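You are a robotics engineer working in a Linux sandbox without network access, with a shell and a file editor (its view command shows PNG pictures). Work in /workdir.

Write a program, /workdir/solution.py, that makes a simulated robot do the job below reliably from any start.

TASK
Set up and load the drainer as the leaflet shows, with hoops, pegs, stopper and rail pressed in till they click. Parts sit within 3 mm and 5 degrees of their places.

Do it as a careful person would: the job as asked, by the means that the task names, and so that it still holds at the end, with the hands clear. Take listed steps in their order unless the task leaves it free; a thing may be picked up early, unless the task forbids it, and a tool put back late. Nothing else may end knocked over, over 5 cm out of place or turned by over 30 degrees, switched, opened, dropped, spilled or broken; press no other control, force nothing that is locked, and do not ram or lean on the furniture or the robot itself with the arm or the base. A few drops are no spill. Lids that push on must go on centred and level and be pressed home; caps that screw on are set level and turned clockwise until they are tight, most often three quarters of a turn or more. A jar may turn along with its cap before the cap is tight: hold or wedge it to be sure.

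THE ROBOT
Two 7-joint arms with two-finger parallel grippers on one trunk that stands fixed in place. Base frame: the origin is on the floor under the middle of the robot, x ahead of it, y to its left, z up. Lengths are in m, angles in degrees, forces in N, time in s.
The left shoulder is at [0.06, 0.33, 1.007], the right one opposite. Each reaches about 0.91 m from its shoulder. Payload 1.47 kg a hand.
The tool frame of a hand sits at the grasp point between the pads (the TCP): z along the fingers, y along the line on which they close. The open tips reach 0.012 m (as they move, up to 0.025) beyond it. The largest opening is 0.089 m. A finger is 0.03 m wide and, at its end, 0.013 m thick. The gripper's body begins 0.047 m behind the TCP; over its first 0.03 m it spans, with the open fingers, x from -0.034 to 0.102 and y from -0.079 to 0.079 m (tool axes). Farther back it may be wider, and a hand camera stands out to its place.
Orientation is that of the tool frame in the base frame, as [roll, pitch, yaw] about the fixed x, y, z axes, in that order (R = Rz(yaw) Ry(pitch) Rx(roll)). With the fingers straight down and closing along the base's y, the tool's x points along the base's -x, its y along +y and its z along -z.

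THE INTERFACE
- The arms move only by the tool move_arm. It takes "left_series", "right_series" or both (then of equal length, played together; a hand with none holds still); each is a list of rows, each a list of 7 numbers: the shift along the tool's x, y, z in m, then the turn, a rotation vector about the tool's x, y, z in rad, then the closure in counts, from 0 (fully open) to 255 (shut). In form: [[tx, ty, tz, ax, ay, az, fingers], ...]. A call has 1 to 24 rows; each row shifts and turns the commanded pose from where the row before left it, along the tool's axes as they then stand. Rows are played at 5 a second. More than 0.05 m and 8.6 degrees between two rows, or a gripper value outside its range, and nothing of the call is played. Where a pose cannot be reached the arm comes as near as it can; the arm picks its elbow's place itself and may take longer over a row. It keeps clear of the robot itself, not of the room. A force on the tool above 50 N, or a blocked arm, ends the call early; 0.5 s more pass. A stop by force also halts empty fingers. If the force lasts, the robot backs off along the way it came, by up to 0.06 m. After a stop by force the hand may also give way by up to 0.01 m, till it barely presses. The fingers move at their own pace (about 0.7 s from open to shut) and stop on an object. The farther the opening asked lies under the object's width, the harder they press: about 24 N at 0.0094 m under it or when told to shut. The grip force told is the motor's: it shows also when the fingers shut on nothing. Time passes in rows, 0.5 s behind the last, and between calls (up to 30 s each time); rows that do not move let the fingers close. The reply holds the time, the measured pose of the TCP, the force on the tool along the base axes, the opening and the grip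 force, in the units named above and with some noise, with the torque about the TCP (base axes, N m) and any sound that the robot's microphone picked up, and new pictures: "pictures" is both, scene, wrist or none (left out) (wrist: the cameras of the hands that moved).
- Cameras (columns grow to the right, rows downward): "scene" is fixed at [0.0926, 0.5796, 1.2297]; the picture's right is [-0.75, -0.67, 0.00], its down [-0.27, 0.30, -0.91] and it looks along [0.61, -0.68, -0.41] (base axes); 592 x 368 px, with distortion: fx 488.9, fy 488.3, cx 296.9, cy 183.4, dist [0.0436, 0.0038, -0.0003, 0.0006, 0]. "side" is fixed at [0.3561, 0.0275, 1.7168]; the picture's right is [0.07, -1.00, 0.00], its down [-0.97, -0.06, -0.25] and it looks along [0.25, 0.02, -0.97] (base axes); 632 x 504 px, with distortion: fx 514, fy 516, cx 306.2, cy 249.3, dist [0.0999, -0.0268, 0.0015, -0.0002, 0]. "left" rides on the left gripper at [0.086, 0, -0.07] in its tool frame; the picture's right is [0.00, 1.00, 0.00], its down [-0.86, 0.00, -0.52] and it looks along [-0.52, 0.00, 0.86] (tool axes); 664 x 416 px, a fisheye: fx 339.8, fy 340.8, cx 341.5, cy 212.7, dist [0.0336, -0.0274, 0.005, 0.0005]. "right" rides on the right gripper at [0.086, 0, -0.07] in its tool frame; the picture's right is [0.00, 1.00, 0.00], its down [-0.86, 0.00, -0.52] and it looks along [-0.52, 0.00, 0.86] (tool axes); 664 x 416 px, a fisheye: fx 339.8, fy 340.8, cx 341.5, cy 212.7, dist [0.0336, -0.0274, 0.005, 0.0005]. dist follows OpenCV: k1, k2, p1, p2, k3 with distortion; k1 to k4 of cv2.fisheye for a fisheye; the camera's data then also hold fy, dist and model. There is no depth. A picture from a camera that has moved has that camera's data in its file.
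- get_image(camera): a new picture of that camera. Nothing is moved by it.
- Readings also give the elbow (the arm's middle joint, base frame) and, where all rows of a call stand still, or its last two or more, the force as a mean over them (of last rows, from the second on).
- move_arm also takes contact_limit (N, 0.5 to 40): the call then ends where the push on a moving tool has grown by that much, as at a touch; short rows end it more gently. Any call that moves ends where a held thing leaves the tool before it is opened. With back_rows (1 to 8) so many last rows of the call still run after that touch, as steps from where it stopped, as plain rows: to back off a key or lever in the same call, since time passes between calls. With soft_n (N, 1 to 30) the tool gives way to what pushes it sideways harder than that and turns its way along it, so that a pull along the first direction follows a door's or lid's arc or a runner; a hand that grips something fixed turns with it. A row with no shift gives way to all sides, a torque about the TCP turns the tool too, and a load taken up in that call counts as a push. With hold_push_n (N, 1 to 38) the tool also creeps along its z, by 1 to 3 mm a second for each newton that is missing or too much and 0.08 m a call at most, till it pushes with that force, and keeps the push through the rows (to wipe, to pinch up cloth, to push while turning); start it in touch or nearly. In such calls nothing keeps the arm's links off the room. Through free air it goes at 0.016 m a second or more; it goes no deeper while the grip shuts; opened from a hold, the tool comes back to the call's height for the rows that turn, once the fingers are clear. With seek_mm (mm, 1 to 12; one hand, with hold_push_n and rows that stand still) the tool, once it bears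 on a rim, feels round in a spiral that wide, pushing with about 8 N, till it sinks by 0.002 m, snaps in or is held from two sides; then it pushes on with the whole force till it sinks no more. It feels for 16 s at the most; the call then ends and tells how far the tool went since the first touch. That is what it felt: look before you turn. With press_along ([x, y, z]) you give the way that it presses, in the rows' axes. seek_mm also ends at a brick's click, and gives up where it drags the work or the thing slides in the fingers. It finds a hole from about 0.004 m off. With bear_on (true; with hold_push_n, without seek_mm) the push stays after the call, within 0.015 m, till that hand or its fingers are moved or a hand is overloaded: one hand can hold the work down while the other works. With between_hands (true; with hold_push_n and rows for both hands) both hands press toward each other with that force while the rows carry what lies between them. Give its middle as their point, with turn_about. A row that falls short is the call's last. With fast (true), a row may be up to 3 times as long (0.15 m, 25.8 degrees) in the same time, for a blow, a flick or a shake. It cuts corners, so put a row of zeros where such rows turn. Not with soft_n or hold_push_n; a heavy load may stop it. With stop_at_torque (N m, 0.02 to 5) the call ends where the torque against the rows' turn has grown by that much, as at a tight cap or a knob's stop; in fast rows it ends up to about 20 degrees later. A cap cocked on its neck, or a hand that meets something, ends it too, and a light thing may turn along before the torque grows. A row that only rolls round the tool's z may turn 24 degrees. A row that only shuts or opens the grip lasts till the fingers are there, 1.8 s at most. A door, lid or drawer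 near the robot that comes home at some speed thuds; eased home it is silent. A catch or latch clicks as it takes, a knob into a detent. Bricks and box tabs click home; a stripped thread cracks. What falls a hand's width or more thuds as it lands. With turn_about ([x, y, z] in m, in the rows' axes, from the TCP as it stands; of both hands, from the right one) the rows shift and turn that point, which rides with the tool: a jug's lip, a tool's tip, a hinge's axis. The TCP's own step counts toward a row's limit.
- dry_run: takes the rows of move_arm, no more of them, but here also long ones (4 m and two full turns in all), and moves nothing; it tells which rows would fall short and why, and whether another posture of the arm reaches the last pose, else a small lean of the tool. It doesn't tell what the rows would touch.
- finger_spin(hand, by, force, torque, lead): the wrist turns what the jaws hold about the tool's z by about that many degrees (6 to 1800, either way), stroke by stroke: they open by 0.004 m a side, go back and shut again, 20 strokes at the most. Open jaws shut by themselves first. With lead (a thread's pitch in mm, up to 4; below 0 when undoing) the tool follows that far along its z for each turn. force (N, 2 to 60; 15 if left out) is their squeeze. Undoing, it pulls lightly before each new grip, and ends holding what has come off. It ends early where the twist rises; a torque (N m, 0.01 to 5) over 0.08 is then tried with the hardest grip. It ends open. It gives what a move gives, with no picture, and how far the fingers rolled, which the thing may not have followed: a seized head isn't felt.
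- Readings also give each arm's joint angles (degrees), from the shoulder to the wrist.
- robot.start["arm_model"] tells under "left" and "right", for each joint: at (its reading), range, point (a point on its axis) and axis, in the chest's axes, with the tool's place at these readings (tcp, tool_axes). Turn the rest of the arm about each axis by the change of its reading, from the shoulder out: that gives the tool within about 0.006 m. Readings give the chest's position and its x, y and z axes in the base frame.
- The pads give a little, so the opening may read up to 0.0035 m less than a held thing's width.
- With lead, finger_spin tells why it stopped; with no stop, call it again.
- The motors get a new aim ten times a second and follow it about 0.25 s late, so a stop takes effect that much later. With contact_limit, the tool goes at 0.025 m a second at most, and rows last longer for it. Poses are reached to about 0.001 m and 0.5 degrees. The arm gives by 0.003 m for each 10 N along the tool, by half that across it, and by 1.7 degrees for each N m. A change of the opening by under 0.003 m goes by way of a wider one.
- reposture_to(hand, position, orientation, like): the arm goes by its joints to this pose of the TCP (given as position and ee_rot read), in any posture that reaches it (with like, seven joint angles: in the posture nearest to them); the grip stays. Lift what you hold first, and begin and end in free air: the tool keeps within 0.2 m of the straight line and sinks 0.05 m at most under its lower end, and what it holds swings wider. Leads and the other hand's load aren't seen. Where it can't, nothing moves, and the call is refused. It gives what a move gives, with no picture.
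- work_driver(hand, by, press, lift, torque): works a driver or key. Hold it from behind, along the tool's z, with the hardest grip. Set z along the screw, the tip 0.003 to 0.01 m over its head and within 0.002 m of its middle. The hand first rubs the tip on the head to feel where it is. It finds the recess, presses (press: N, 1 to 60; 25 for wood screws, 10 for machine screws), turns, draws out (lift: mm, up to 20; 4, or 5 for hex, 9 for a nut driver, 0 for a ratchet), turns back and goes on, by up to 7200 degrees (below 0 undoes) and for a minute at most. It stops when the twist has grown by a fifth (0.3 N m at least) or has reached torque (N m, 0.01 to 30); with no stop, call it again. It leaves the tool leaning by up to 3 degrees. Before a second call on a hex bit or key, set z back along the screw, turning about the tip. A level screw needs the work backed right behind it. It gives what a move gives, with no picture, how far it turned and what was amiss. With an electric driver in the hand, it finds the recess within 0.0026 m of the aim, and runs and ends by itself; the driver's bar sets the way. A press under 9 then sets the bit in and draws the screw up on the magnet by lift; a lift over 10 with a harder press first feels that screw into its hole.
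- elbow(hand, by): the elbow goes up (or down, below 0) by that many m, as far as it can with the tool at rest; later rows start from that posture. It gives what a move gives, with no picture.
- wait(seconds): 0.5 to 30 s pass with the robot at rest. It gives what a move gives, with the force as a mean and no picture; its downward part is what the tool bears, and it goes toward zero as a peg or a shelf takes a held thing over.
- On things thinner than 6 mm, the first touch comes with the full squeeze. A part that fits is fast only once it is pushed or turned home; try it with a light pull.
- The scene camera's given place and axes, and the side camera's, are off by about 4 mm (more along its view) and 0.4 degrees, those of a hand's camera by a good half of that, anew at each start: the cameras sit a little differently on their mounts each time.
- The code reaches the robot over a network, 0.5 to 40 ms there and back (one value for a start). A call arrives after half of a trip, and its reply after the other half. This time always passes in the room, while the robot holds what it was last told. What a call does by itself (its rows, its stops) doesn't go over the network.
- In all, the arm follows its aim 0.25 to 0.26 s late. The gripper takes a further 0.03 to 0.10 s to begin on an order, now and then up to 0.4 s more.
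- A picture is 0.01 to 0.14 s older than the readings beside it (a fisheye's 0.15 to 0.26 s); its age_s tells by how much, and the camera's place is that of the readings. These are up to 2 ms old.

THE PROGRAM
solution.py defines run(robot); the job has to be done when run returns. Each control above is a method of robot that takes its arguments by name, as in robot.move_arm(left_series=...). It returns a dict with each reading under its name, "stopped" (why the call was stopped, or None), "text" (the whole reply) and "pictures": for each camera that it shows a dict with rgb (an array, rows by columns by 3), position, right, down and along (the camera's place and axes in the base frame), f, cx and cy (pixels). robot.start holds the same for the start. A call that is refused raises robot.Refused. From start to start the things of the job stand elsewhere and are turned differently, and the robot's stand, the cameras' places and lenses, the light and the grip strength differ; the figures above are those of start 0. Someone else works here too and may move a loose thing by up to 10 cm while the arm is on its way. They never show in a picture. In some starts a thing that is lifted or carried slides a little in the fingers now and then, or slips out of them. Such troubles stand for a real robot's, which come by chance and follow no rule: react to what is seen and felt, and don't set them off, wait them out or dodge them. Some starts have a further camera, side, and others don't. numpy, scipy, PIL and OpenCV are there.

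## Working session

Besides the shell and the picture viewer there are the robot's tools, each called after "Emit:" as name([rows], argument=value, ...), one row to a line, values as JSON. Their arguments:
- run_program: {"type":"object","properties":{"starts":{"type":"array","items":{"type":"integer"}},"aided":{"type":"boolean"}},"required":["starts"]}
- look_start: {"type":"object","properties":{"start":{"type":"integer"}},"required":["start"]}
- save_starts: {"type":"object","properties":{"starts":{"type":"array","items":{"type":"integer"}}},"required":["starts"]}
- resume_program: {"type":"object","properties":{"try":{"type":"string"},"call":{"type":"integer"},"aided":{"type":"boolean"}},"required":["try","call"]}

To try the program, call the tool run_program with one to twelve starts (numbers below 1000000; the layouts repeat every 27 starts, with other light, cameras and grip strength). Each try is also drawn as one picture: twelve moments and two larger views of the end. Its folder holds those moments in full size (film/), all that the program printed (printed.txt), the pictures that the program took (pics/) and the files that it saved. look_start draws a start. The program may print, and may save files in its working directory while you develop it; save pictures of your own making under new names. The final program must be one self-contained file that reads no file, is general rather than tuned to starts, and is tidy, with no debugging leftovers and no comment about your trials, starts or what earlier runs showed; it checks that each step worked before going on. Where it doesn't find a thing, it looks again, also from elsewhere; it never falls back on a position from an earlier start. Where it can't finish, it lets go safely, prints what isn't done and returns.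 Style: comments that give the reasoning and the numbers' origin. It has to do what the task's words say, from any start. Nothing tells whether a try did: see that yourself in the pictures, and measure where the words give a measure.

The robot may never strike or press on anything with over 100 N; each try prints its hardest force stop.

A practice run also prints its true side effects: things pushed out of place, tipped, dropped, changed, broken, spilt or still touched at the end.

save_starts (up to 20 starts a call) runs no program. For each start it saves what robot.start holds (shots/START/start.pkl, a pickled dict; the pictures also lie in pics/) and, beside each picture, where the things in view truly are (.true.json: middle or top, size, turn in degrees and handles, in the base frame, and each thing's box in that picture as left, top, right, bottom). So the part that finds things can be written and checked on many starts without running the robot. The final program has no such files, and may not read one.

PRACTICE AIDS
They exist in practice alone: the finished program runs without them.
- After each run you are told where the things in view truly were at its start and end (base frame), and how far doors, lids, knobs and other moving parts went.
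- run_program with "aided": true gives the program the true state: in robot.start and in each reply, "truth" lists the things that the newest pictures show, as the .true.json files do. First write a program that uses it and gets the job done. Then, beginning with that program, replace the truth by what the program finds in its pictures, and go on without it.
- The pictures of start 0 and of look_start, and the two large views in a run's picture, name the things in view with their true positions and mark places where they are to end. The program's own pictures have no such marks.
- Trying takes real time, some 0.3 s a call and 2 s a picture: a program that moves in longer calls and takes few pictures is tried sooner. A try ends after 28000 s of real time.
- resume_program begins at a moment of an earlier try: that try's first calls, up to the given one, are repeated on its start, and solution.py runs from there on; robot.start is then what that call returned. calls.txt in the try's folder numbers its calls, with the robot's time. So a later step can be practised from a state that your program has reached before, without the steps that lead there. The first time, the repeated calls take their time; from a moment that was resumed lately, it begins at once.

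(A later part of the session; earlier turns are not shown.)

```bash
cd /workdir; cat src/6_job.py | tail -n +421
```

```text
        good = seen and distance < (2.2 if step.kind is GLASSES else 3) * MM and angle < (2.5 if step.clicks else 5)
        if good and step.clicks:        # then it sits exactly on its seat
            self.put(thing, goal)
        return good

    def check(self, step, views):
        """Make sure that a part sits in its place; a doubt is settled by two more pictures."""
        thing = step.part
        if self.locate(step, views):
            return
        views = views + self.look_round(thing.middle, 2)
        if self.locate(step, views):
            return
        there = self.still_there(thing, views)
        if step.clicks:
            self.fast.discard(thing)
            self.shaken.add(thing)
        if not (there and step.kind is RAILS):
            step.part = None
        if not there:
            self.find_again(thing)
        raise Trouble(f"the {thing.kind.name} does not sit in its place")

    def review(self):
        """Look at the drainer from three sides and check the rail and the load, for one part may nudge another."""
        views = self.look_round(self.holder_of(self.steps[0]).middle)
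        self.find_base(views)
        for step in self.steps:
            if step.part and (step.kind is RAILS or not step.clicks):
                self.check(step, views)

    def check_holders(self, step, views):
        """Make sure of the base, and of the parts that are to carry this one."""
        if step.holder is TRAY:
            return self.find_base(views)
        below = next(other for other in self.steps if other.kind is step.holder)
        self.check_holders(below, views)
        self.check(below, views)

    def height_left(self, arm, step):
        return arm.load.pose[2, 3] - self.goal_of(step)[0][2, 3]

    def aim(self, arm, step, aside):
        """Bring the held thing to the end of its entry, aside of it the way it fits tightest; tells whether it is there."""
        goal, axes = self.goal_of(step)
        final = shifted(arm.load.twin_of(goal @ step.slant) @ inverse(arm.hold), aside * axes[:, np.argmin(step.within)])
        stations = shifted(final, step.entry[1:] @ axes.T)
        nose = apply(arm.hold, np.array([0, 0, 72 * MM * (step.kind is CUPS)]))    # its foot, or the lip of the cup's hook
        return not (any(arm.feel(shifted(station, 2 * MM * EZ)) for station in stations)
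                    or arm.steady(stations[-1], axes / (*step.within, 1.2 * MM), nose))

    def land(self, arm, step):
        """Let the held thing down till it bears; tells whether it got in."""
        # Short rows where it enters and where it lands, for the arm stops 0.25 s late.
        top = step.entry[-1, 2] / MM
        heights = top - np.r_[np.arange(1, 13, 0.9), np.arange(15, 120, 3.5)]
        heights = np.r_[heights[heights > 5], np.arange(3.6, -6.1, -1.2)]
        arm.play(shifted(arm.aim, (heights[:, None] - top) * MM * EZ), contact_limit=2.5 if step.clicks else 2)
        if step.clicks and self.height_left(arm, step) > SEATED:
            # It stands on the socket's rim. A harder push than this would turn it between the pads.
            arm.command(np.zeros((5, 6)), hold_push_n=4, seek_mm=3, press_along=(-arm.pose[2, :3]).tolist())
        return self.height_left(arm, step) < SEATED and (not step.clicks or self.press(arm))

    def sink(self, arm, step, height, force):
        """Let the held thing down to a height above its seat; gives the height that it has then.

        Every row scatters the tool anew, so near the rail they are as few as can be.
        """
        way = (height - self.height_left(arm, step)) * self.goal_of(step)[1][:, 2]
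        arm.play(line(arm.aim, shifted(arm.aim, way), 0.03), contact_limit=force)
        return self.height_left(arm, step)

    def hang(self, arm, step):
        """Let the cup down to a millimetre above the bar: to bear on it would pry at the rail."""
        height = self.sink(arm, step, 0.9 * MM, 3)
        if 1.6 * MM < height < SEATED:
            height = self.sink(arm, step, 1.0 * MM, 3)
        return height < SEATED

    def slide_in(self, arm, step):
        """Set the divider 10 mm into its groove, which takes it from there: a hand that guided it on would pry too."""
        return self.sink(arm, step, step.drop, 2) < 72 * MM

    def tilt_in(self, arm, step):
        """Let the saucer down between the hoops, and right it just above the ledges."""
        upright = arm.load.twin_of(self.goal_of(step)[0] @ tipped(0.5, 2)) @ inverse(arm.hold)
        if self.sink(arm, step, 12 * MM, 3) < 16 * MM and not arm.feel(shifted(upright, 3 * MM * EZ)):
            arm.play(line(arm.aim, shifted(upright, -6 * MM * EZ), 1.2 * MM), contact_limit=2)
        return self.height_left(arm, step) < SEATED

    def press(self, arm):
        """Press the held part home; tells whether it clicked. It takes 8 to 10 N, and slips at 20."""
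        for force in (13, 18):
            if arm.load not in self.fast:
                arm.play(line(arm.aim, shifted(arm.aim, -0.028 * EZ), 2.5 * MM), contact_limit=force)
        return arm.load in self.fast

    def click_again(self, arm, step, tool):
        """Grip a part that stands unclicked in its socket, press it and let go, till it stays clicked.

        A part that is held under strain pops loose as the fingers open.
        """
        for _ in range(8):
            if step.part in self.fast:
                break
            arm.feel(tool)
            arm.steady(tool, np.eye(3) / (0.5 * MM, 0.5 * MM, 2 * MM))
            arm.jaws(0)
            arm.take(step.part, inverse(arm.pose) @ step.part.twin_of(self.goal_of(step)[0]))
            self.press(arm)
            arm.let_go(arm.width + SPARE_TO_LEAVE)

    def reseat(self, step):
        """Click the rail home again, whatever hangs on it, by the top of a post.

        The fingers keep 3 mm from the cup, and open wide enough for a post that leans by 16 mm.
        """
        def grips():
            return np.array([self.goal_of(step)[0] @ twin @ at(0, 55 * MM, 108 * MM + tip_reach(5 * MM)) @ about(EZ, turn) @ DOWN
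                             for twin in RAILS.twins for turn in (90, -90)])

        choices = [(strain, arm, k, posture) for arm in self.arms for k, grip in enumerate(grips())
                   for posture, strain in zip(*arm.postures(hover_over(grip)))]
        _, arm, k, posture = min(choices, key=lambda choice: choice[0])
        self.travel(arm, hover_over(grips()[k]), posture)
        arm.jaws(0.05)
        self.find_base(self.look(arm))
        self.click_again(arm, step, grips()[k])
        self.leave(arm)
        if step.part in self.shaken:
            step.part = None
            raise Trouble("the rail will not click where it stands")
        self.put(step.part, self.goal_of(step)[0])
        self.review()

    def set_down(self, arm, step):
        """Set the held thing down in the place over which it is, and check it."""
        lower = {CUPS: self.hang, DIVIDERS: self.slide_in, SAUCERS: self.tilt_in}.get(step.kind, self.land)
        for aside in (0,) if step.clicks else (0, 0.7, -0.7, 0, 1.3, -1.3):    # a socket is felt for anyway
            views = self.show(arm, step.kind is DIVIDERS)
            if not self.find_in_hand(arm, views):
                raise Trouble(f"the {step.kind.name} cannot be made out in the hand")
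            self.check_holders(step, views)
            above, unclicked = arm.pose, self.shaken - {arm.load}
            if self.aim(arm, step, aside * MM) and self.shaken - {arm.load} == unclicked and lower(arm, step):
                break
            arm.move(line(arm.aim, shifted(arm.aim, (above - arm.aim)[2, 3] * EZ), 0.03))
            arm.move(line(arm.aim, above, 0.01))
            if self.shaken - {arm.load} != unclicked:
                raise Trouble(f"the {step.kind.name} has unclicked a part")
        else:
            raise Trouble(f"the {step.kind.name} will not go into its place")
        step.part, self.holders[arm.load] = arm.load, self.holder_of(step)
        seated = shifted(arm.pose, (arm.load.twin_of(self.goal_of(step)[0]) - arm.load.pose)[:3, 3] * (1, 1, 0))
        arm.let_go(arm.width + SPARE_TO_LEAVE)
        if step.clicks:
            self.click_again(arm, step, seated)
        self.leave(arm)
        views = self.look(*self.arms)
        if self.shaken - unclicked:
            raise Trouble("a part has come unclicked")
        self.check_holders(step, views)
        self.check(step, views)

    def free_places(self, thing, count):
        """Poses in which a thing can rest on the board with the most room round it. A saucer needs its rack."""
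        if thing.kind is SAUCERS:
            return np.array([rack @ twin for rack in self.racks() for twin in SAUCERS.twins if not any(
                t is not thing and np.linalg.norm(t.middle - apply(rack, SAUCER.middle)) < 0.03 for t in self.things)])
        spots = self.board.pose @ pose(place=lattice(np.arange(-0.26, 0.27, 0.02), np.arange(-0.08, 0.03, 0.02), (0,)))
        points = np.vstack([apply(t.pose, t.shape.points) for t in self.things if t is not thing])
        points = points[points[:, 2] > self.board.pose[2, 3] + 3 * MM]
        room = np.array([np.linalg.norm(points[:, :2] - spot[:2, 3], axis=1).min() for spot in spots])
        places = []
        for _ in range(count):
            spot = spots[np.argmax(room)]
            room[apart(spots, spot)[0] < 0.08] = 0
            stances = thing.kind.stances[:1 if thing.kind in (CUPS, GLASSES) else 2]
            places += [spot @ about(EZ, heading) @ stance for stance in stances for heading in range(0, 360, 30)]
        places, others = np.array(places), [t for t in self.obstacles(thing)]
        return places[gaps(thing.shape, shifted(places, 5 * MM * EZ), others, 4 * MM) >= 4 * MM]

    def pick_up(self, step):
        """Take the part for a step in a grip that will do for its place; gives the arm, if it holds it."""
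        loose = [t for t in self.all_of(step.kind) if all(t is not s.part for s in self.steps)] or [self.seek(step.kind)]
        if not loose[0]:
            raise Trouble(f"no {step.kind.name} is to be seen")
        loose = [t for t in loose if t.misfit(self.goal_of(step)[0])[0] < 0.02] or loose    # one that is there goes first
        plans = {thing: self.plan(thing, *self.ends_of(step)) for thing in loose}
        plans = {thing: grip for thing, grip in plans.items() if grip}
        if plans:
            thing = min(plans, key=lambda t: plans[t].cost)
            self.fetch(thing, plans[thing])
            return plans[thing].arm
        if not self.turn_round(loose[0], step):
            self.make_room(loose[0])
        return None

    def in_the_way(self, step):
        """What later steps have put on or against the place of this one, in their order."""
        later = dict.fromkeys(s.kind for s in self.steps[self.steps.index(step):] if not (s.clicks or s.kind is step.kind))
        pile = [Thing(step.kind, self.goal_of(step)[0])]
        for thing in [t for kind in later for t in self.all_of(kind) if t in self.holders]:
            if gaps(thing.shape, thing.pose[None], pile, 0.012)[0] < 0.012:
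                pile.append(thing)
        return pile[1:]

    def take_away(self, thing):
        """Take a loaded part off the drainer again. An unclicked part leans under it, so both are found anew."""
        views = self.look_round(thing.middle, 2)
        for part in [*self.shaken, *(t for t in self.all_of(CUPS) if t in self.holders), thing]:
            self.still_there(part, views)
        if not self.move_aside(thing, self.free_places(thing, 3)):
            self.make_room(thing)

    def do(self, step):
        """One try at a step."""
        arm, pile = next((arm for arm in self.arms if arm.load), None), self.in_the_way(step)
        if arm and (pile or step.part or arm.load.kind is not step.kind):
            self.lay_down(arm, self.free_places(arm.load, 3))
        elif step.part:
            self.reseat(step)
        elif pile:
            self.take_away(pile[-1])
        elif arm := arm or self.pick_up(step):
            self.carry(arm, *self.ends_of(step))
            self.set_down(arm, step)

    def turn_round(self, thing, step):
        """No single grip serves both ends: lay the thing down so that one does."""
        places, lies, extra = self.free_places(thing, 2), thing.pose, []
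        for thing.pose in places:
            onward = self.plan(thing, *self.ends_of(step))
            extra.append(onward.cost if onward else np.inf)
        thing.pose, extra = lies, np.array(extra)
        good = extra < extra.min(initial=np.inf) + 2
        return self.move_aside(thing, places[good], extra[good])

    def move_aside(self, thing, places, extra=0.0):
        """Carry a thing to one of the places; tells whether a grip for that was within reach."""
        grip = len(places) and self.plan(thing, places, self.lift_for(thing), extra)
        if grip:
            self.fetch(thing, grip)
            self.lay_down(grip.arm, places)
        return bool(grip)

    def make_room(self, thing):
        """No grip reaches a thing. Move its nearest loose neighbour away; failing that, make sure of how it lies."""
        if thing.kind.round:        # its grips are tried at other angles next time
            thing.pose = thing.pose @ about(EZ, 11)
        near = {t: gaps(t.shape, t.pose[None], [thing], 0.1)[0] for t in self.things
                if t.kind in (CUPS, DIVIDERS, STOPPERS, GLASSES) and t is not thing and t not in self.holders}
        near = sorted((t for t in near if near[t] < 0.1), key=near.get)
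        if not any(self.move_aside(t, self.free_places(t, 3)) for t in near) and thing not in self.holders:
            self.find_again(thing)
        raise Trouble(f"no grip on the {thing.kind.name} was within reach")

    def lift_for(self, thing):
        """How far above the board a carry ends; a saucer must clear its 65 mm rack."""
        return (0.085 if thing.kind is SAUCERS else 0.025) * EZ

    def lay_down(self, arm, places):
        """Put the held thing on the board, in the easiest of the places."""
        thing, lift = arm.load, self.lift_for(arm.load)
        place = self.carry(arm, places, lift)
        self.find_in_hand(arm, self.show(arm))
        final = thing.twin_of(place) @ inverse(arm.hold)
        arm.steady(shifted(final, lift - 0.012 * EZ), np.eye(3) / (0.6 * MM, 0.6 * MM, 2 * MM))
        arm.feel(shifted(final, 6 * MM * EZ)) or arm.play(line(arm.aim, shifted(final, -0.01 * EZ), 1.5 * MM), contact_limit=2.5)
        arm.let_go(arm.width + SPARE_TO_LEAVE)
        self.leave(arm)

    def recover(self, patience):
        """Find what a hand has lost, and lay down what it has held through more troubles than patience."""
        for arm in self.arms:
            thing = arm.load
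            if thing and arm.has_lost_it():
                arm.load = None
                arm.play(line(arm.aim, shifted(arm.aim, 0.05 * EZ)))
                self.find_again(thing, arm.taken_from)
            elif thing and arm.troubles > patience:
                self.lay_down(arm, self.free_places(thing, 3))

    def next_step(self):
        """The first step whose part is not, or no longer, in its place. Only the rail is clicked again where it stands."""
        for step in self.steps:
            if step.part not in self.holders or step.part in self.shaken and step.kind is not RAILS:
                step.part = None
        return next((step for step in self.steps if not step.part or step.part in self.shaken), None)

    def work(self):
        self.survey()
        for _ in range(6 * len(self.steps)):
            step = self.next_step()
            if step and step.failures > 7:
                return
            try:
                self.recover(1)
                if not step:
                    return self.review()
                self.do(step)
            except Trouble as trouble:
                print(f"{step.kind.name if step else 'review'}: {trouble}")
                if step:
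                    step.failures += 1
                for arm in self.arms:
                    arm.troubles += 1

    def finish(self):
        self.recover(-1)
        for arm in self.arms:
            self.park(arm)


def run(robot):
    job = Job(robot)
    for stage in (job.work, job.finish):
        try:
            stage()
        except Trouble as trouble:
            print(trouble)
    undone = [step.kind.name for step in job.steps if not step.part]
    print("Not done: " + ", ".join(undone) if undone else "The drainer is set up and loaded.")
```

```bash
cd /workdir; cat src/4_arm.py; cat dbg.py
```

```text
# ---------------------------------------------------------------- the arms

class Trouble(Exception):
    """A step went wrong in a way that a new look and a new try may mend."""


class Arm:
    """One arm: its readings, its kinematics and its moves."""

    # Elbow up, with the wrist bent down, to either side, or up.
    SEEDS = np.radians([(0, 15, 0, 100, q5, q6, 0) for q5, q6 in ((0, 50), (-80, 50), (80, 50), (0, -45))])
    # The arm as balls: from the elbow to the wrist, then wrist, body, camera and fingers.
    FOREARM = np.linspace(0, 1, 5)[:, None]
    HAND = np.array([(0, 0, -0.17), (0, 0.04, -0.08), (0, -0.04, -0.08), (0.08, 0, -0.085),
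                     (0, 0.03, -0.01), (0, -0.03, -0.01)])
    RADII = np.array([0.085, 0.075, 0.07, 0.07, 0.075, 0.06, 0.06, 0.06, 0.04, 0.045, 0.045])

    def __init__(self, robot, side, listen):
        start, model = robot.start, robot.start["arm_model"][side]
        chest = pose(np.transpose(start["chest axes"]), start["chest position"])
        self.robot, self.side, self.listen = robot, side, listen
        self.pivots, self.axes = apply(chest, np.array(model["point"])), unit(model["axis"]) @ chest[:3, :3].T
        self.zero, self.limits = np.radians(model["at"]), np.radians(model["range"])
        self.tool = chest @ pose(spin(spin_of(np.transpose(model["tool_axes"]))), model["tcp"])
        self.load = self.hold = None        # the thing in the hand, and its pose in the tool frame
        self.closure = self.troubles = 0     # troubles: how often a step has failed with this load
        self.pose = None
        self.read(start)
        self.aim = self.pose                # the commanded pose, which the rows shift and turn
        self.lens = start["pictures"][side]
        camera = np.column_stack([self.lens[axis] for axis in ("right", "down", "along")])
        self.mount = inverse(self.pose) @ pose(spin(spin_of(camera)), self.lens["position"])

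    def read(self, reply):
        def reading(name):
            return np.array(reply[f"{self.side}_{name}"], float)

        now = pose(Rotation.from_euler("xyz", reading("ee_rot"), degrees=True).as_matrix(), reading("position"))
        self.trail, self.pose = np.array([now if self.pose is None else self.pose, now]), now
        self.joints, self.width = np.radians(reading("joint angles")), float(reading("gripper_width"))
        if self.load:
            self.load.pose = self.pose @ self.hold

    @property
    def shape(self):
        return hand_shape(round(self.width / MM))

    def forward(self, joints):
        """For a stack of postures: the tool's pose and each joint's pivot and axis."""
        turns = spin((joints - self.zero)[..., None] * self.axes)
        links = pose(turns, self.pivots - np.einsum("...ij,...j->...i", turns, self.pivots))
        for i in range(1, 7):
            links[..., i, :, :] = links[..., i - 1, :, :] @ links[..., i, :, :]
        pivots, axes = (np.einsum("...ij,...j->...i", links[..., :3, :3], v) for v in (self.pivots, self.axes))
        return links[..., 6, :, :] @ self.tool, pivots + links[..., :3, 3], axes

    def solve(self, goals, joints, rounds, ease=0.0):
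        """Damped least squares, as the robot follows rows; ease draws the elbow upright.

        Gives the joints and whether they reach the goals. 0.3 m weighs turns against shifts.
        """
        for _ in range(rounds):
            tools, pivots, axes = self.forward(joints)
            miss = np.concatenate([(goals - tools)[..., :3, 3], 0.3 * spin_of(goals @ inverse(tools))], -1)
            slopes = np.concatenate([np.cross(axes, tools[..., None, :3, 3] - pivots), 0.3 * axes], -1)
            drift = -ease * joints * (0, 0, 1, 0, 0.15, 0, 0)
            wanted = miss - np.einsum("...i,...ij->...j", drift, slopes)
            gram = np.swapaxes(slopes, -1, -2) @ slopes + 1e-4 * np.eye(6)
            change = drift + (slopes @ np.linalg.solve(gram, wanted[..., None]))[..., 0]
            joints = joints + change / np.maximum(1, np.abs(change).max(-1, keepdims=True) / 0.5)
        return joints, np.linalg.norm(miss, axis=-1) < 2 * MM

    def strain(self, joints):
        """What a posture costs: joints near their ends, the elbow swung out or nearly straight."""
        spare = np.degrees(np.minimum(joints - self.limits[:, 0], self.limits[:, 1] - joints))
        degrees = np.degrees(joints)
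        cost = (2 * np.sum(np.maximum(1 - spare / 45, 0) ** 2, -1) + (degrees[..., 2] / 70) ** 2
                + (degrees[..., 4] / 150) ** 2 + np.maximum((70 - degrees[..., 3]) / 25, 0) ** 2)
        # The arm is at full stretch with the elbow at 28 degrees. Plans are made with
        # an empty hand and keep a reserve, which may be used up once the load is taken.
        reserve = 0 if self.load else 4
        return np.where((spare.min(-1) > 3 + reserve) & (degrees[..., 3] > 34 + reserve), cost, np.inf)

    def postures(self, goals):
        """For each goal a posture from each seed, and its strain (infinite if out of reach)."""
        flat = goals.reshape(-1, 4, 4)
        joints = np.zeros((len(flat), len(self.SEEDS), 7))
        strain = np.full(joints.shape[:2], np.inf)
        # The wrist is 0.25 m behind the TCP and gets no farther than 0.74 m from the shoulder.
        within = np.linalg.norm(flat[:, :3, 3] - 0.25 * flat[:, :3, 2] - self.pivots[0], axis=1) < 0.74
        chosen = np.flatnonzero(within & (flat[:, 2, 2] < 0.1))
        if len(chosen):
            _, first, copies = np.unique(flat[chosen].reshape(-1, 16).round(2), axis=0,
                                         return_index=True, return_inverse=True)
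            found, reached = self.solve(flat[chosen[first], None], np.tile(self.SEEDS, (len(first), 1, 1)), 22, 0.3)
            found = (found + np.pi) % (2 * np.pi) - np.pi
            joints[chosen] = found[copies.ravel()]
            strain[chosen] = np.where(reached, self.strain(found), np.inf)[copies.ravel()]
        return joints.reshape(goals.shape[:-2] + joints.shape[1:]), strain.reshape(goals.shape[:-2] + (-1,))

    def track(self, path, joints):
        """The postures that the arm will take along a path, as far as it can keep to it."""
        track = []
        for goal in path:
            joints, reached = self.solve(goal, joints, 4)
            # The robot slows down for a joint that has far to go; 25 to 30 degrees in a row is a wrist flip.
            flips = track and np.degrees(np.abs(joints - track[-1])).max() > (30 if self.load else 25)
            if not reached or flips or np.isinf(self.strain(joints)):
                break
            track.append(joints)
        return np.array(track)

    def follow(self, path, joints):
        """The postures along a path, or None if the arm cannot keep to all of it."""
        track = self.track(path, joints)
        return track if len(track) == len(path) else None

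    def balls(self, joints):
        tools, pivots, _ = self.forward(np.atleast_2d(joints))
        forearm = pivots[:, None, 3] + self.FOREARM * (pivots[:, None, 4] - pivots[:, None, 3])
        return np.concatenate([forearm, apply(tools, self.HAND)], 1)

    def distance_to(self, other, joints):
        """How near this arm comes, in any of the postures, to the other arm and what they hold."""
        mine, theirs = self.balls(joints), other.balls(other.joints)[0]
        least = (np.linalg.norm(mine[:, :, None] - theirs, axis=-1) - self.RADII[:, None] - self.RADII).min()
        if self.load:
            middles = apply(self.forward(np.atleast_2d(joints))[0] @ self.hold, self.load.shape.middle)
            least = min(least, (np.linalg.norm(middles - theirs, axis=-1) - self.RADII).min() - self.load.shape.radius)
        if other.load:
            least = min(least, (np.linalg.norm(mine - other.load.middle, axis=-1) - self.RADII).min()
                        - other.load.shape.radius)
        return least

    def command(self, rows, **options):
        """Play rows of six numbers; tells whether the arm was stopped."""
        reply = self.robot.move_arm(**{self.side + "_series": [[*row, self.closure] for row in rows.tolist()]}, **options)
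        aim = functools.reduce(np.matmul, pose(spin(rows[:, 3:]), rows[:, :3]), self.aim)
        self.heed(reply, None if reply["stopped"] or "hold_push_n" in options else aim)
        return bool(reply["stopped"])

    def heed(self, reply, aim):
        """Take in the reply to a move. If the move fell short, the robot goes on from where the tool is."""
        self.read(reply)
        self.listen(reply)
        self.aim = self.pose if aim is None or apart(aim, self.pose)[0] > 5 * MM else aim
        if self.load and self.has_lost_it():
            raise Trouble(f"the {self.load.kind.name} has left the {self.side} hand")

    def has_lost_it(self):
        return self.width < self.gripped - min(5 * MM, self.gripped / 2)

    def play(self, path, **options):
        """Move through the poses, a row for each; tells whether the arm was stopped on the way."""
        path = np.concatenate([[self.aim], *map(functools.partial(line, step=0.049, turn=8.5), [self.aim, *path], path)])
        steps = inverse(path[:-1]) @ path[1:]
        rows = np.column_stack([steps[:, :3, 3], spin_of(steps)])
        return any(self.command(rows[i:i + 24], **options) for i in range(0, len(rows), 24))

    def move(self, path):
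        """Follow a path through free air."""
        # Half a degree of error at the start of a long way puts its end 5 mm off; much more is a hindrance.
        if self.play(path) or apart(self.pose, path[-1])[0] > 15 * MM:
            raise Trouble(f"the {self.side} arm did not get where it was sent")

    def feel(self, goal, force=3.0):
        """Move straight to a pose, slowly; tells whether a touch ended the move."""
        return self.play(line(self.aim, goal, 5 * MM, 2), contact_limit=force)

    def steady(self, goal, gauge, point=np.zeros(3)):
        """Work the tool onto a pose; tells whether it touched something.

        The columns of gauge are three directions, each divided by the miss that
        is allowed along it at the point (in the tool frame).
        The joints stick and slip, which scatters the tool by about 0.5 mm round
        its aim. Making up for all of a miss would add to that, so only half is.
        """
        for _ in range(8):
            if np.linalg.norm(apply(goal - self.pose, point) @ gauge) < 1 and apart(self.pose, goal)[1] < 0.5:
                break
            self.aim = between(self.aim, self.pose, 0.5)
            if self.feel(goal):
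                return True
        return False

    def jaws(self, opening, on_the_way=False):
        """Set the opening, or let the fingers narrow to it during the next move."""
        closure = max(round(255 * (1 - opening / 0.0889)), 0)   # the counts are evenly spread over the 89 mm
        if on_the_way:
            self.closure = max(closure, self.closure)
        elif closure != self.closure:
            self.closure = closure
            self.command(np.zeros((2, 6)))

    def take(self, thing, hold):
        self.load, self.hold, self.gripped, self.troubles = thing, hold, self.width, 0
        thing.pose = self.pose @ hold
        self.taken_from = thing.middle

    def let_go(self, opening):
        self.jaws(opening)
        self.load = None

    def reposture(self, goal, joints):
        """Go to a pose by the joints; tells whether the robot found a way."""
        orientation = Rotation.from_matrix(goal[:3, :3]).as_euler("xyz", degrees=True)
        try:
            reply = self.robot.reposture_to(hand=self.side, position=goal[:3, 3].tolist(),
                                            orientation=orientation.tolist(), like=np.degrees(joints).tolist())
        except self.robot.Refused:
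            return False
        self.heed(reply, goal)
        return True


# ======== development harness (not part of the final program)
import pickle, time, traceback, os
np.set_printoptions(precision=2, suppress=True, linewidth=220)
LOG = open('log.txt', 'w', buffering=1)
def log(*a): print(*a, file=LOG)
KINDS = {k.name: k for k in (TRAY, PARTS_BOARD, SURROUNDINGS, HOOPS, PEGS, STOPPERS, RAILS, CUPS, DIVIDERS, SAUCERS, GLASSES)}
TRUE = {'drainer base': 'base', 'saucer hoop': 'hoop', 'orange peg': 'peg', 'black drain stopper': 'stopper', 'steel rail': 'rail',
        'hooked cutlery cup': 'cup', 'cup divider': 'divider', 'saucer': 'saucer', 'amber tea glass': 'glass'}
class Enough(Exception): pass
class Spy:
    def __init__(s, robot):
        s.r, s.start, s.Refused, s.n, s.t, s.truth, s.last = robot, robot.start, robot.Refused, 0, 0, None, None
    def __getattr__(s, name):
        def call(**kw):
            s.n += 1
            if s.t > LIMIT: raise Enough()
            try: r = getattr(s.r, name)(**kw)
            except s.Refused as e:
                log('  #%d %s REFUSED %s' % (s.n, name, e)); raise
            s.t = r.get('time_s', s.t); s.last = r
            if r.get('pictures'): s.truth = r.get('truth')
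            h = kw.get('hand') or ('left' if 'left_series' in kw else 'right')
            opt = {k: (np.round(v, 2).tolist()) for k, v in kw.items() if k in ('contact_limit', 'hold_push_n', 'seek_mm', 'soft_n')}
            e = ''
            if name == 'move_arm' and not r['stopped']:
                rows = np.array(kw[h + '_series']); A = functools.reduce(np.matmul, pose(spin(rows[:, 3:6]), rows[:, :3]), JOB[0].arms[h == 'right'].aim)
                e = 'e%s' % ((r[h + '_position'] - A[:3, 3]) * 1e3).round(1)
            stop = r['stopped'] or ''
            if 'changed by as much' in stop: stop = 'TOUCH' + stop.split()[3]
            log('  #%d t%.0f %s n%d %s p%s %s F%s w%.1f %s %s' % (s.n, s.t, h[0] + ('' if name == 'move_arm' else ' ' + name), len(kw.get(h + '_series', ())), ' '.join(k[0] + str(v) for k, v in opt.items()), (np.array(r[h + '_position']) * 1e3).round(1), e,
                np.array(r[h + '_contact_force']).round().astype(int), r[h + '_gripper_width'] * 1e3, stop[:110], ' '.join(l for l in r['text'].splitlines() if l.startswith(('heard', 'note', 'seek')))))
            return r
        return call
def err(job, thing):
    T = [t for t in (job.robot.truth or []) if TRUE.get(t['name']) == thing.kind.name]
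    if not T: return ''
    t = min(T, key=lambda t: np.linalg.norm(thing.middle - t['centre']))
    return 'err%s tilt %.1f/%s' % (((thing.middle - t['centre']) * 1e3).round(1), angle_between(thing.pose[:3, 2], EZ), t.get('tilt', 0))
def state(job):
    ix = lambda t: job.things.index(t) if t in job.things else None
    return dict(n=job.robot.n, things=[(t.kind.name, t.pose) for t in job.things], room=[t.pose for t in job.room],
                holders=[(ix(a), ix(b)) for a, b in job.holders.items()], parts=[ix(s.part) for s in job.steps], fast=[ix(t) for t in job.fast], shaken=[ix(t) for t in job.shaken],
                arms=[dict(mount=a.mount, closure=a.closure, load=ix(a.load), hold=a.hold, gripped=getattr(a, 'gripped', 0), pose=a.pose, aim=a.aim, joints=a.joints, width=a.width) for a in job.arms])
def restore(job, S):
    job.things = [Thing(KINDS[k], p) for k, p in S['things']]; job.room = [Thing(SURROUNDINGS, p) for p in S['room']]
    get = lambda i: None if i is None else job.things[i]
    job.board = (job.all_of(PARTS_BOARD) or [None])[0]; job.holders = {get(a): get(b) for a, b in S['holders'] if a is not None and b is not None}
    for s, i in zip(job.steps, S['parts']): s.part = get(i)
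    job.fast = {get(i) for i in S.get('fast', [i for i in S['parts'] if i is not None and get(i).kind in CLICKING])}; job.shaken = {get(i) for i in S.get('shaken', [])}
    for a, d in zip(job.arms, S['arms']): a.__dict__.update(d); a.load = get(d['load'])
def wrap(cls, name, before=None, after=None):
    old = getattr(cls, name)
    def new(s, *a, **k):
        if before: before(s, *a)
        t0 = time.process_time(); r = old(s, *a, **k)
        if after: after(s, r, time.process_time() - t0, *a)
        return r
    setattr(cls, name, new)
def _look(job, views, dt, *arms):
    pickle.dump(dict(state=state(job), truth=job.robot.truth, views=[(v.arm.side, cv2.imencode('.png', job.robot.last['pictures'][v.arm.side]['rgb'])[1]) for v in views]),
                open('look%03d.pkl' % job.robot.n, 'wb'))
wrap(Mover, 'look', after=_look)
def _conf(job, r, dt, thing, views, guesses):
    if views and job.robot.n > 0 and thing in job.things:
        F = traces([thing], views, job.things)
        log('      %s %s match %.2f tint %.2f n%s moved %s %.1fdeg %s cpu %.1f' % ('fit' if r else 'NOFIT', thing.kind.name, match(F), tint(thing, views, job.things), [round(f.weight.sum()) for f in F], ((thing.middle - apply(guesses[0][0], thing.shape.middle)) * 1e3).round(1), apart(guesses[0][0], thing.pose)[1], err(job, thing), dt))
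wrap(Finder, 'confirm', after=_conf)
_fit = fit
def fit(doubts, views, scene, window=10, arms=()):
    first = {t: t.middle for t in doubts}; R = {t: t.pose for t in doubts}; found = _fit(doubts, views, scene, window, arms)
    if arms:
        for t in doubts: log('      fit %s w%d match %.2f n%s moved %s %.1fdeg %s' % (t.kind.name, window, match(found), [round(f.weight.sum()) for f in found], ((t.middle - first[t]) * 1e3).round(1), apart(R[t], t.pose)[1], err(JOB[0], t)))
    return found
VERBOSE, JOB = [True], [None]
def quiet(*a): VERBOSE[0] = False
def loud(job, r, dt, *a):
    VERBOSE[0] = True
    if isinstance(r, list):
        for t in r: log('   found', t.kind.name, (t.middle * 1e3).round(1), err(job, t), 'cpu %.1f' % dt)
        if not r: log('   no', a[0].name, 'cpu %.1f' % dt)
def _admit(job, r, dt, cands, views, count):
    log('   admit', cands[0][1].kind.name if cands else '', np.sort([m for m, t in cands])[::-1][:5], *['%s %s' % ((t.middle * 1e3).round(1), err(job, t)) for t in r])
wrap(Finder, 'admit', after=_admit)
def _do(job, step):
    pickle.dump(state(job), open('state%03d.pkl' % job.robot.n, 'wb')); log('== step', job.steps.index(step), step.kind.name, 'call', job.robot.n, 't%.0f' % job.robot.t)
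wrap(Job, 'do', _do)
wrap(Job, 'fetch', lambda job, thing, g: log('   fetch %s %s cost %.1f w%.0f+%.0f z%s x%s' % (thing.kind.name, g.arm.side, g.cost, g.width * 1e3, g.spare * 1e3, (thing.pose @ inverse(g.hold))[:3, 2], (thing.pose @ inverse(g.hold))[:3, 0])))
def _off(job, arm, step):
    goal, axes = job.goal_of(step); return ((arm.load.pose - arm.load.twin_of(goal))[:3, 3] @ axes * 1e3).round(1)
for _n in ('aim', 'land', 'sink'): wrap(Job, _n, after=lambda job, r, dt, arm, step, *a, _n=_n: log('   ' + _n, step.kind.name, r if _n != 'sink' else '', _off(job, arm, step)))
def _loc(job, r, dt, step, views):
    d, a = step.part.misfit(job.goal_of(step)[0]); log('   locate', step.kind.name, r, '%.1f mm %.1f deg' % (d * 1e3, a))
wrap(Job, 'locate', after=_loc)
wrap(Job, 'review', lambda job: log('== review'))
wrap(Job, 'watch', after=lambda job, r, dt, arm, *a: log('   watch', (job.other(arm).pose @ job.other(arm).mount)[:3, 3] - arm.load.middle, 'cpu %.1f' % dt))
wrap(Mover, 'suspects', after=lambda job, r, dt: log('   suspects', [(t.kind.name, (t.middle * 1e3).round()) for t in r]))
wrap(Mover, 'plan', after=lambda job, r, dt, t, *a: dt > 4 and log('   plan', t.kind.name, r and round(r.cost, 1), 'cpu %.0f' % dt))
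wrap(Job, 'press', after=lambda job, r, dt, *a: log('   press', r))
_print = print
def print(*a, **k):
    _print(*a, **k)
    if 'file' not in k: _print('>>', *a, file=LOG)
_run = run
_init = Job.__init__
def _new_init(job, robot):
    JOB[0] = job
    if RESUME:
        now = robot.start; robot.start = pickle.load(open(RESUME[0] + '/start.pkl', 'rb')); _init(job, robot)
        S = pickle.load(open(RESUME[0] + '/state%03d.pkl' % RESUME[1], 'rb')); restore(job, S); robot.n = S['n']
        for a, d in zip(job.arms, S['arms']): a.read(now); a.aim = d.get('aim', a.pose)
        job.survey = lambda: None
    else: _init(job, robot)
    only = ONLY
    if PER: only = PER[min(PER, key=lambda k: np.abs(np.array(k) - robot.start['left_position']).sum())]
    if only: job.steps[:] = [job.steps[i] for i in only]
    pickle.dump(robot.start, open('start.pkl', 'wb'))
Job.__init__ = _new_init
def run(robot):
    try: _run(Spy(robot))
    except Enough: log('ENOUGH')
    except Exception:
        log(traceback.format_exc()); raise
    log('cpu %.0f' % time.process_time())
```

```bash
cd /workdir; cat src/2_models.py
```

```text
# ---------------------------------------------------------------- the parts
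# All sizes are in mm and were measured on the parts. Each part's frame has its
# origin under its foot and z up, as it stands in the finished drainer.

FLOOR = 8                                   # the tray's floor and the seat of every socket
HOOP_SLOTS = [(-110, 0), (-80, 0), (-50, 0)]
PEG_SOCKETS = [(8, 35), (8, -35)]
DRAIN = (75, -52)
RAIL_SLOT = (117, 15)

BASE = Shape(
    [prism(rectangle(131.5, 71.5, corner=8.5), 0, FLOOR)]
    + wall(rectangle(135, 75, corner=12), rectangle(131.5, 71.5, corner=8.5), 0, 16)
    + [prism(rectangle(9.5, 28.5, *p), FLOOR, 20) for p in HOOP_SLOTS]
    + [box(-120, -40, 31 * s, 36 * s, FLOOR, 30) for s in (1, -1)]
    + [prism(circle(12, *p), FLOOR, 20) for p in PEG_SOCKETS]
    + [prism(circle(12, *DRAIN), FLOOR, 16), prism(rectangle(9.5, 53.5, *RAIL_SLOT), FLOOR, 20)],
    [ring(rectangle(6.7, 25.7, *p), 20) for p in HOOP_SLOTS]
    + [ring(circle(7.7, *p), 20) for p in PEG_SOCKETS]
    + [ring(circle(6.6, *DRAIN), 16), ring(rectangle(6.7, 50.7, *RAIL_SLOT), 20)],
    spacing=4)

# The parts board, with z = 0 on its top. Its holders are things to keep off.
BOARD_HALF, BOARD_THICKNESS = (330, 140), 12
SAUCER_RACKS = (-196, -261)
HOLDERS = ([(9.5, 28.5, x, -94.5, 8) for x in (-110, -65, -20)]
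           + [(9.5, 53.5, 185, 55, 8), (22, 5.2, 240, -85, 25)])
BOARD = Shape(
    [prism(rectangle(*BOARD_HALF), -BOARD_THICKNESS, 0)]
    + [prism(rectangle(*h[:4]), 0, h[4]) for h in HOLDERS]
    + [prism(circle(10.5, x, -94.5), 0, 8) for x in (30, 75)]
    + [box(x + 8 * s, x + 12 * s, 2, 118, 0, 65) for x in SAUCER_RACKS for s in (1, -1)],
    spacing=5)

# What surrounds the board, in its frame: the table, the leaflet that leans back
# behind it, the crate at one end and the kitchen things at the other.
ROOM = Shape([box(-900, 900, -160, 450, -60, -BOARD_THICKNESS),
              (ring(rectangle(215, 103, 0, 247), -BOARD_THICKNESS), ring(rectangle(215, 10, 0, 340), 258)),
              box(348, 750, -101, 290, -BOARD_THICKNESS, 40),
              box(-800, -345, -140, 170, -BOARD_THICKNESS, 60),
              box(-800, -215, 170, 350, -BOARD_THICKNESS, 200)], spacing=15)

HOOP = Shape([box(-6, 6, -25, 25, 0, 17.5), box(-6, 6, -25, 25, 69, 78)]
             + [box(-6, 6, 18 * s, 25 * s, 17.5, 69) for s in (1, -1)],
             bevel=lambda x, y, z: 2 * ((abs(y) > 24) | (z < 1) | (z > 77)))
PEG = Shape([cone(7, 7, 0, 57), cone(7, 6.3, 57, 57.7)], spacing=2)
STOPPER = Shape([cone(6, 6, 0, 8), cone(8.8, 8.8, 8, 23.6)], spacing=1.5)
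RAIL = Shape([box(-6, 6, -50, 50, 0, 15.7)]
             + [box(-2.5, 2.5, 42.4 * s, 48.4 * s, 15.7, 120) for s in (1, -1)]
             + [box(-2.5, 2.5, -42.4, 42.4, z, z + 10) for z in (41.7, 102)])
# The cup's hook is on its +x side; two pairs of ribs form the divider's groove.
CUP = Shape([box(-25.5, 14.5, -34, 34, 0, 3)]
            + [box(x, x + 3, -34, 34, 0, 85) for x in (-28.5, 14.5)]
            + [box(-28.5, 17.5, 34 * s, 37 * s, 0, 85) for s in (1, -1)]
            + [box(14.5, 28.5, -35, 35, 85, 88), box(25.5, 28.5, -35, 35, 72, 85)]
            + [box(x, x + 3.5, 2.4 * s, 5.2 * s, 3, 80) for x in (-25.5, 11) for s in (1, -1)],
            bevel=lambda x, y, z: 5 * ((abs(y) > 36) & (z > 0.1) & (z < 84.9)))
DIVIDER = Shape([box(-18.5, 18.5, -1.5, 1.5, 0, 84), box(-13.5, 13.5, -6, 6, 84, 99)],
                bevel=lambda x, y, z: np.where(z > 83.9, 2, 1.2))
# The saucer's z is its axis and points to its hollow side.
SAUCER = Shape([cone(30, 60, 0, 9.5, 48), cone(60, 60, 9.5, 14, 48)],
               [ring(circle(60.1, sides=48), 9.5)], spacing=4)
GLASS = Shape([cone(28.3, 23.7, 0, 71.5, 36)])    # upside down, mouth at z = 0


def tip_reach(opening):
    """How far the finger tips stand beyond the TCP: the fingers swing on 60 mm links."""
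    return np.sqrt(0.06 ** 2 - (opening / 2 - 0.007) ** 2) - 0.035


@functools.lru_cache(maxsize=None)
def hand_shape(opening_mm):
    """The gripper, its camera and the wrist, in the tool frame."""
    half, tip = opening_mm / 2, tip_reach(opening_mm * MM) / MM
    solids = [box(-34, 34, -52, 52, -155, -46), box(-57, -33, -18, 18, -122, -78),
              box(34, 80, -8, 8, -132, -88), box(73, 110, -17, 17, -106, -64), cone(40, 40, -250, -155, 8),
              box(-8, 8, -86, 86, -90, -70), (ring(rectangle(8, 86), -70), ring(rectangle(8, 76), -46))]
    for s in (1, -1):
        solids += [box(-15, 15, s * half, s * (half + 7), tip - 38, tip),
                   box(-12, 12, s * half, s * (half + 13), tip - 40, tip - 10),
                   (ring(rectangle(15, 17, 0, s * (half + 19)), tip - 66),
                    ring(rectangle(15, 7, 0, s * (half + 11)), tip - 38))]
    return Shape(solids, spacing=0)


# Colours as log(red / green), log(blue / green) and log(brightness / the
# picture's median), each with its tolerance. Shade changes only the last.
COLOURS = {"teal": ((-0.65, -0.05, 0.0), (0.22, 0.15, 1.0)),
           "orange": ((0.52, -0.85, 0.3), (0.15, 0.22, 1.0)),
           "amber": ((0.38, -0.42, -0.2), (0.13, 0.17, 0.7)),
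           "blue": ((-0.22, 0.40, -0.2), (0.18, 0.20, 1.0)),
           "black": ((0.03, -0.06, -1.15), (0.15, 0.15, 0.35)),
           "pale": ((0.02, -0.05, 0.65), (0.13, 0.13, 0.5)),
           "brown": ((0.13, -0.11, -0.2), (0.13, 0.13, 0.4))}


def lattice(xs, ys, zs):
    return np.array(list(itertools.product(xs, ys, zs)), float)


LEANS = sorted({s * a for s in (1, -1) for a in (0, 10, 20, 30, 45, 60, 70, 80, 90, 105, 120, 135, 150)})
ALL_ROUND = range(0, 180, 30)


def pinch(point, across, width, cost=0.0, toward=-EZ, leans=LEANS, turns=(0,)):
    """The grips that close on a point (mm) of a part, as (frame, width, cost).

    The hand may lean about the line on which it closes and have its camera on
    either side. It is best along `toward`, the way in which the part is pushed.
    """
    return [(about(EZ, turn) @ pose(np.column_stack([np.cross(y, toward), y, toward]), np.array(point) * MM)
             @ about(EY, lean), width * MM, cost + (lean / 75) ** 2)
            for y in (across, -across) for lean in leans for turn in turns]


class Kind:
    """What the parts of one kind have in common.

    core: points inside the part (mm) that show its colour from every side.
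    stances: the ways it can rest, as turns; the first is how it is laid out.
    twins: the turns about its z that leave it the same (more than two: it is round).
    asides: how far (mm) from the middle of the 30 mm wide pads it may be held.
    """

    def __init__(self, name, shape, colour, core, stances=(np.eye(4),), twins=(0,), grips=(), asides=(0,)):
        self.name, self.shape, self.round = name, shape, len(twins) > 2
        self.colour, self.core = list(COLOURS).index(colour), np.asarray(core, float) * MM
        self.twins = np.array([about(EZ, angle) for angle in twins])
        self.stances, self.asides = [self.resting(turn) for turn in stances], np.array(asides) * MM
        self.frames, self.widths, self.costs = (np.array([g[i] for g in grips]) for i in range(3))

    def resting(self, turn):
        """The pose with that turn in which its middle is over the origin and its lowest corner at z = 0."""
        return shifted(turn, -apply(turn, self.shape.corners)[:, 2].min() * EZ
                       - apply(turn, self.shape.middle) * (1, 1, 0))

    def askew(self):
        """All the ways in which it may lean on other things, about 22 degrees apart."""
        span = 360 / len(self.twins)
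        return [self.resting(about(EY, tilt) @ about(EZ, roll))
                for tilt in np.linspace(0, 180, 9)
                for roll in np.linspace(0, span, int(span * np.sin(np.radians(tilt)) / 25) + 1, endpoint=False)]


UPRIGHT, INVERTED, ROUND = np.eye(4), about(EX, 180), range(0, 360, 30)
TRAY = Kind("base", BASE, "pale", lattice((-25, 40, 95), (-20, 20, 55), (FLOOR,)))
PARTS_BOARD = Kind("board", BOARD, "brown", lattice((-300, -150, 150, 300), (-125, -40), (0,)))
SURROUNDINGS = Kind("room", ROOM, "pale", ())
HOOPS = Kind("hoop", HOOP, "teal",
             np.vstack([lattice((0,), (-21.5, 21.5), (12, 32, 52, 73)), lattice((0,), (-7, 7), (12, 73))]),
             (UPRIGHT, about(EY, 90), about(EX, 90)), (0, 180),
             pinch((0, 0, 72), EX, 12) + pinch((0, 0, 68), EY, 50, 0.5))
PEGS = Kind("peg", PEG, "orange", lattice((0,), (0,), (13, 23, 33, 43, 53)),
            (UPRIGHT, about(EY, 90)), ROUND, pinch((0, 0, 48), EY, 14, turns=ALL_ROUND))
STOPPERS = Kind("stopper", STOPPER, "black", lattice((-4, 4), (-4, 4), (12, 20)),
                (UPRIGHT, about(EY, 90), INVERTED), ROUND, pinch((0, 0, 19), EY, 17.6, turns=ALL_ROUND), (0, 9, -9))
RAILS = Kind("rail", RAIL, "teal", lattice((0,), (-44, -22, 0, 22, 44), (12,)),
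             (UPRIGHT, about(EY, 91.5)), (0, 180),
             pinch((0, 0, 107), EX, 5) + pinch((0, 45.4, 78), EY, 6, 2) + pinch((0, -45.4, 78), EY, 6, 2))
CUPS = Kind("cup", CUP, "pale", lattice((-24, 13), (-32, 0, 32), (40, 80)),
            (UPRIGHT, about(EY, -90), about(EX, 90), about(EX, -90), about(EY, 80), INVERTED),
            grips=pinch((0, 0, 79), EX, 57) + pinch((-5.5, 0, 73), EY, 74, 0.6)
            + pinch((-5.5, 35.5, 77), EY, 3, 1.5) + pinch((-5.5, -35.5, 77), EY, 3, 1.5))
# The divider lies flat and must end upright. Held at a slant, by the corners of the pads, it spares the wrist
# half of that turn; held square, the pads must keep beyond the plate, which is wider than the head.
DIVIDERS = Kind("divider", DIVIDER, "teal",
                np.vstack([lattice((-13, 13), (0,), (6, 30, 54, 78)), lattice((-8, 8), (0,), (92,))]),
                (about(EX, 87), about(EY, 90)), (0, 180),
                [grip for y, z, lean in ((8.9, 89.2, 45), (6.5, 90, 60), (0, 101.5, 80), (0, 101.5, 85))
                 for grip in pinch((0, y, z), EX, 27, toward=about(EX, -lean)[:3, :3] @ -EZ, leans=(0,), turns=(0, 180))]
                + pinch((0, 0, 92), EX, 27, leans=(-20, 0, 20)) + pinch((0, 0, 92), EY, 12, 0.3)
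                + [grip for z in (45, 62) for grip in pinch((0, 0, z), EX, 37, 0.3, turns=(0, 180), leans=(70, 78, 87, 96))]
                + pinch((8, 0, 62), EY, 3, 0.5) + pinch((-8, 0, 62), EY, 3, 0.5))
# A saucer lines up with the pads, so they must lie on its wall, which slopes by 18 degrees.
SAUCERS = Kind("saucer", SAUCER, "blue", ring(circle(60, sides=24), 12),
               (about(EY, 90), UPRIGHT, INVERTED), range(0, 360, 15),
               pinch((51, 0, 9), unit((-9.5, 0, 30)), 4.7, toward=unit((-30, 0, -9.5)),
                     leans=(0,), turns=range(0, 360, 15)))
GLASSES = Kind("glass", GLASS, "amber", lattice((-10, 10), (-10, 10), (30, 66)),
               (UPRIGHT, about(EY, 86.3), INVERTED), range(0, 360, 15),
               pinch((0, 0, 65), EY, 49, leans=(-60, -45, -30, -20, -10, 0, 10, 20, 30, 45, 60), turns=range(0, 180, 15)))
CLICKING = (HOOPS, PEGS, STOPPERS, RAILS)


class Thing:
    """One thing in the room, as the program believes it to be."""

    def __init__(self, kind, place):
        self.kind, self.shape, self.pose = kind, kind.shape, place
        self.outlined = None

    def outline(self):
        """Its edge samples in the base frame, and the box round them."""
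        if self.outlined is None or self.outlined[0] is not self.pose:
            points = apply(self.pose, self.shape.points)
            self.outlined = self.pose, points, points.min(0) - 2 * MM, points.max(0) + 2 * MM
        return self.outlined[1:]

    @property
    def middle(self):
        return apply(self.pose, self.shape.middle)

    def twin_of(self, goal):
        """Of the poses in which the thing looks as it would at the goal, the one nearest its own."""
        if self.kind.round:
            return pose(spin(swing(self.pose[:3, 2], goal[:3, 2])) @ self.pose[:3, :3], goal[:3, 3])
        return min(goal @ self.kind.twins, key=lambda twin: apart(self.pose, twin)[1])

    def misfit(self, goal):
        """How far its middle is from where the goal has it, and by how many degrees it is turned."""
        centre = at(*self.shape.middle)
        return apart(self.pose @ centre, self.twin_of(goal) @ centre)


def gaps(shape, places, things, far):
    """For each of the poses, how near the shape comes to any of the things, up to `far`.

    Its corners are held against their faces, and their edges against its faces.
    """
    corners = apply(places, shape.corners)
    low, high = corners.min((0, 1)) - far, corners.max((0, 1)) + far
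    least, edges = np.full(len(places), far), [np.zeros((0, 3))]
    for thing in things:
        points, bottom, top = thing.outline()
        if np.all((bottom < high) & (top > low)):
            least = np.minimum(least, thing.shape.nearest(apply(inverse(thing.pose) @ places, shape.corners), far))
            edges.append(points[inside(points, low, high)])
    return np.minimum(least, shape.nearest(apply(inverse(places), np.vstack(edges)), far))
```

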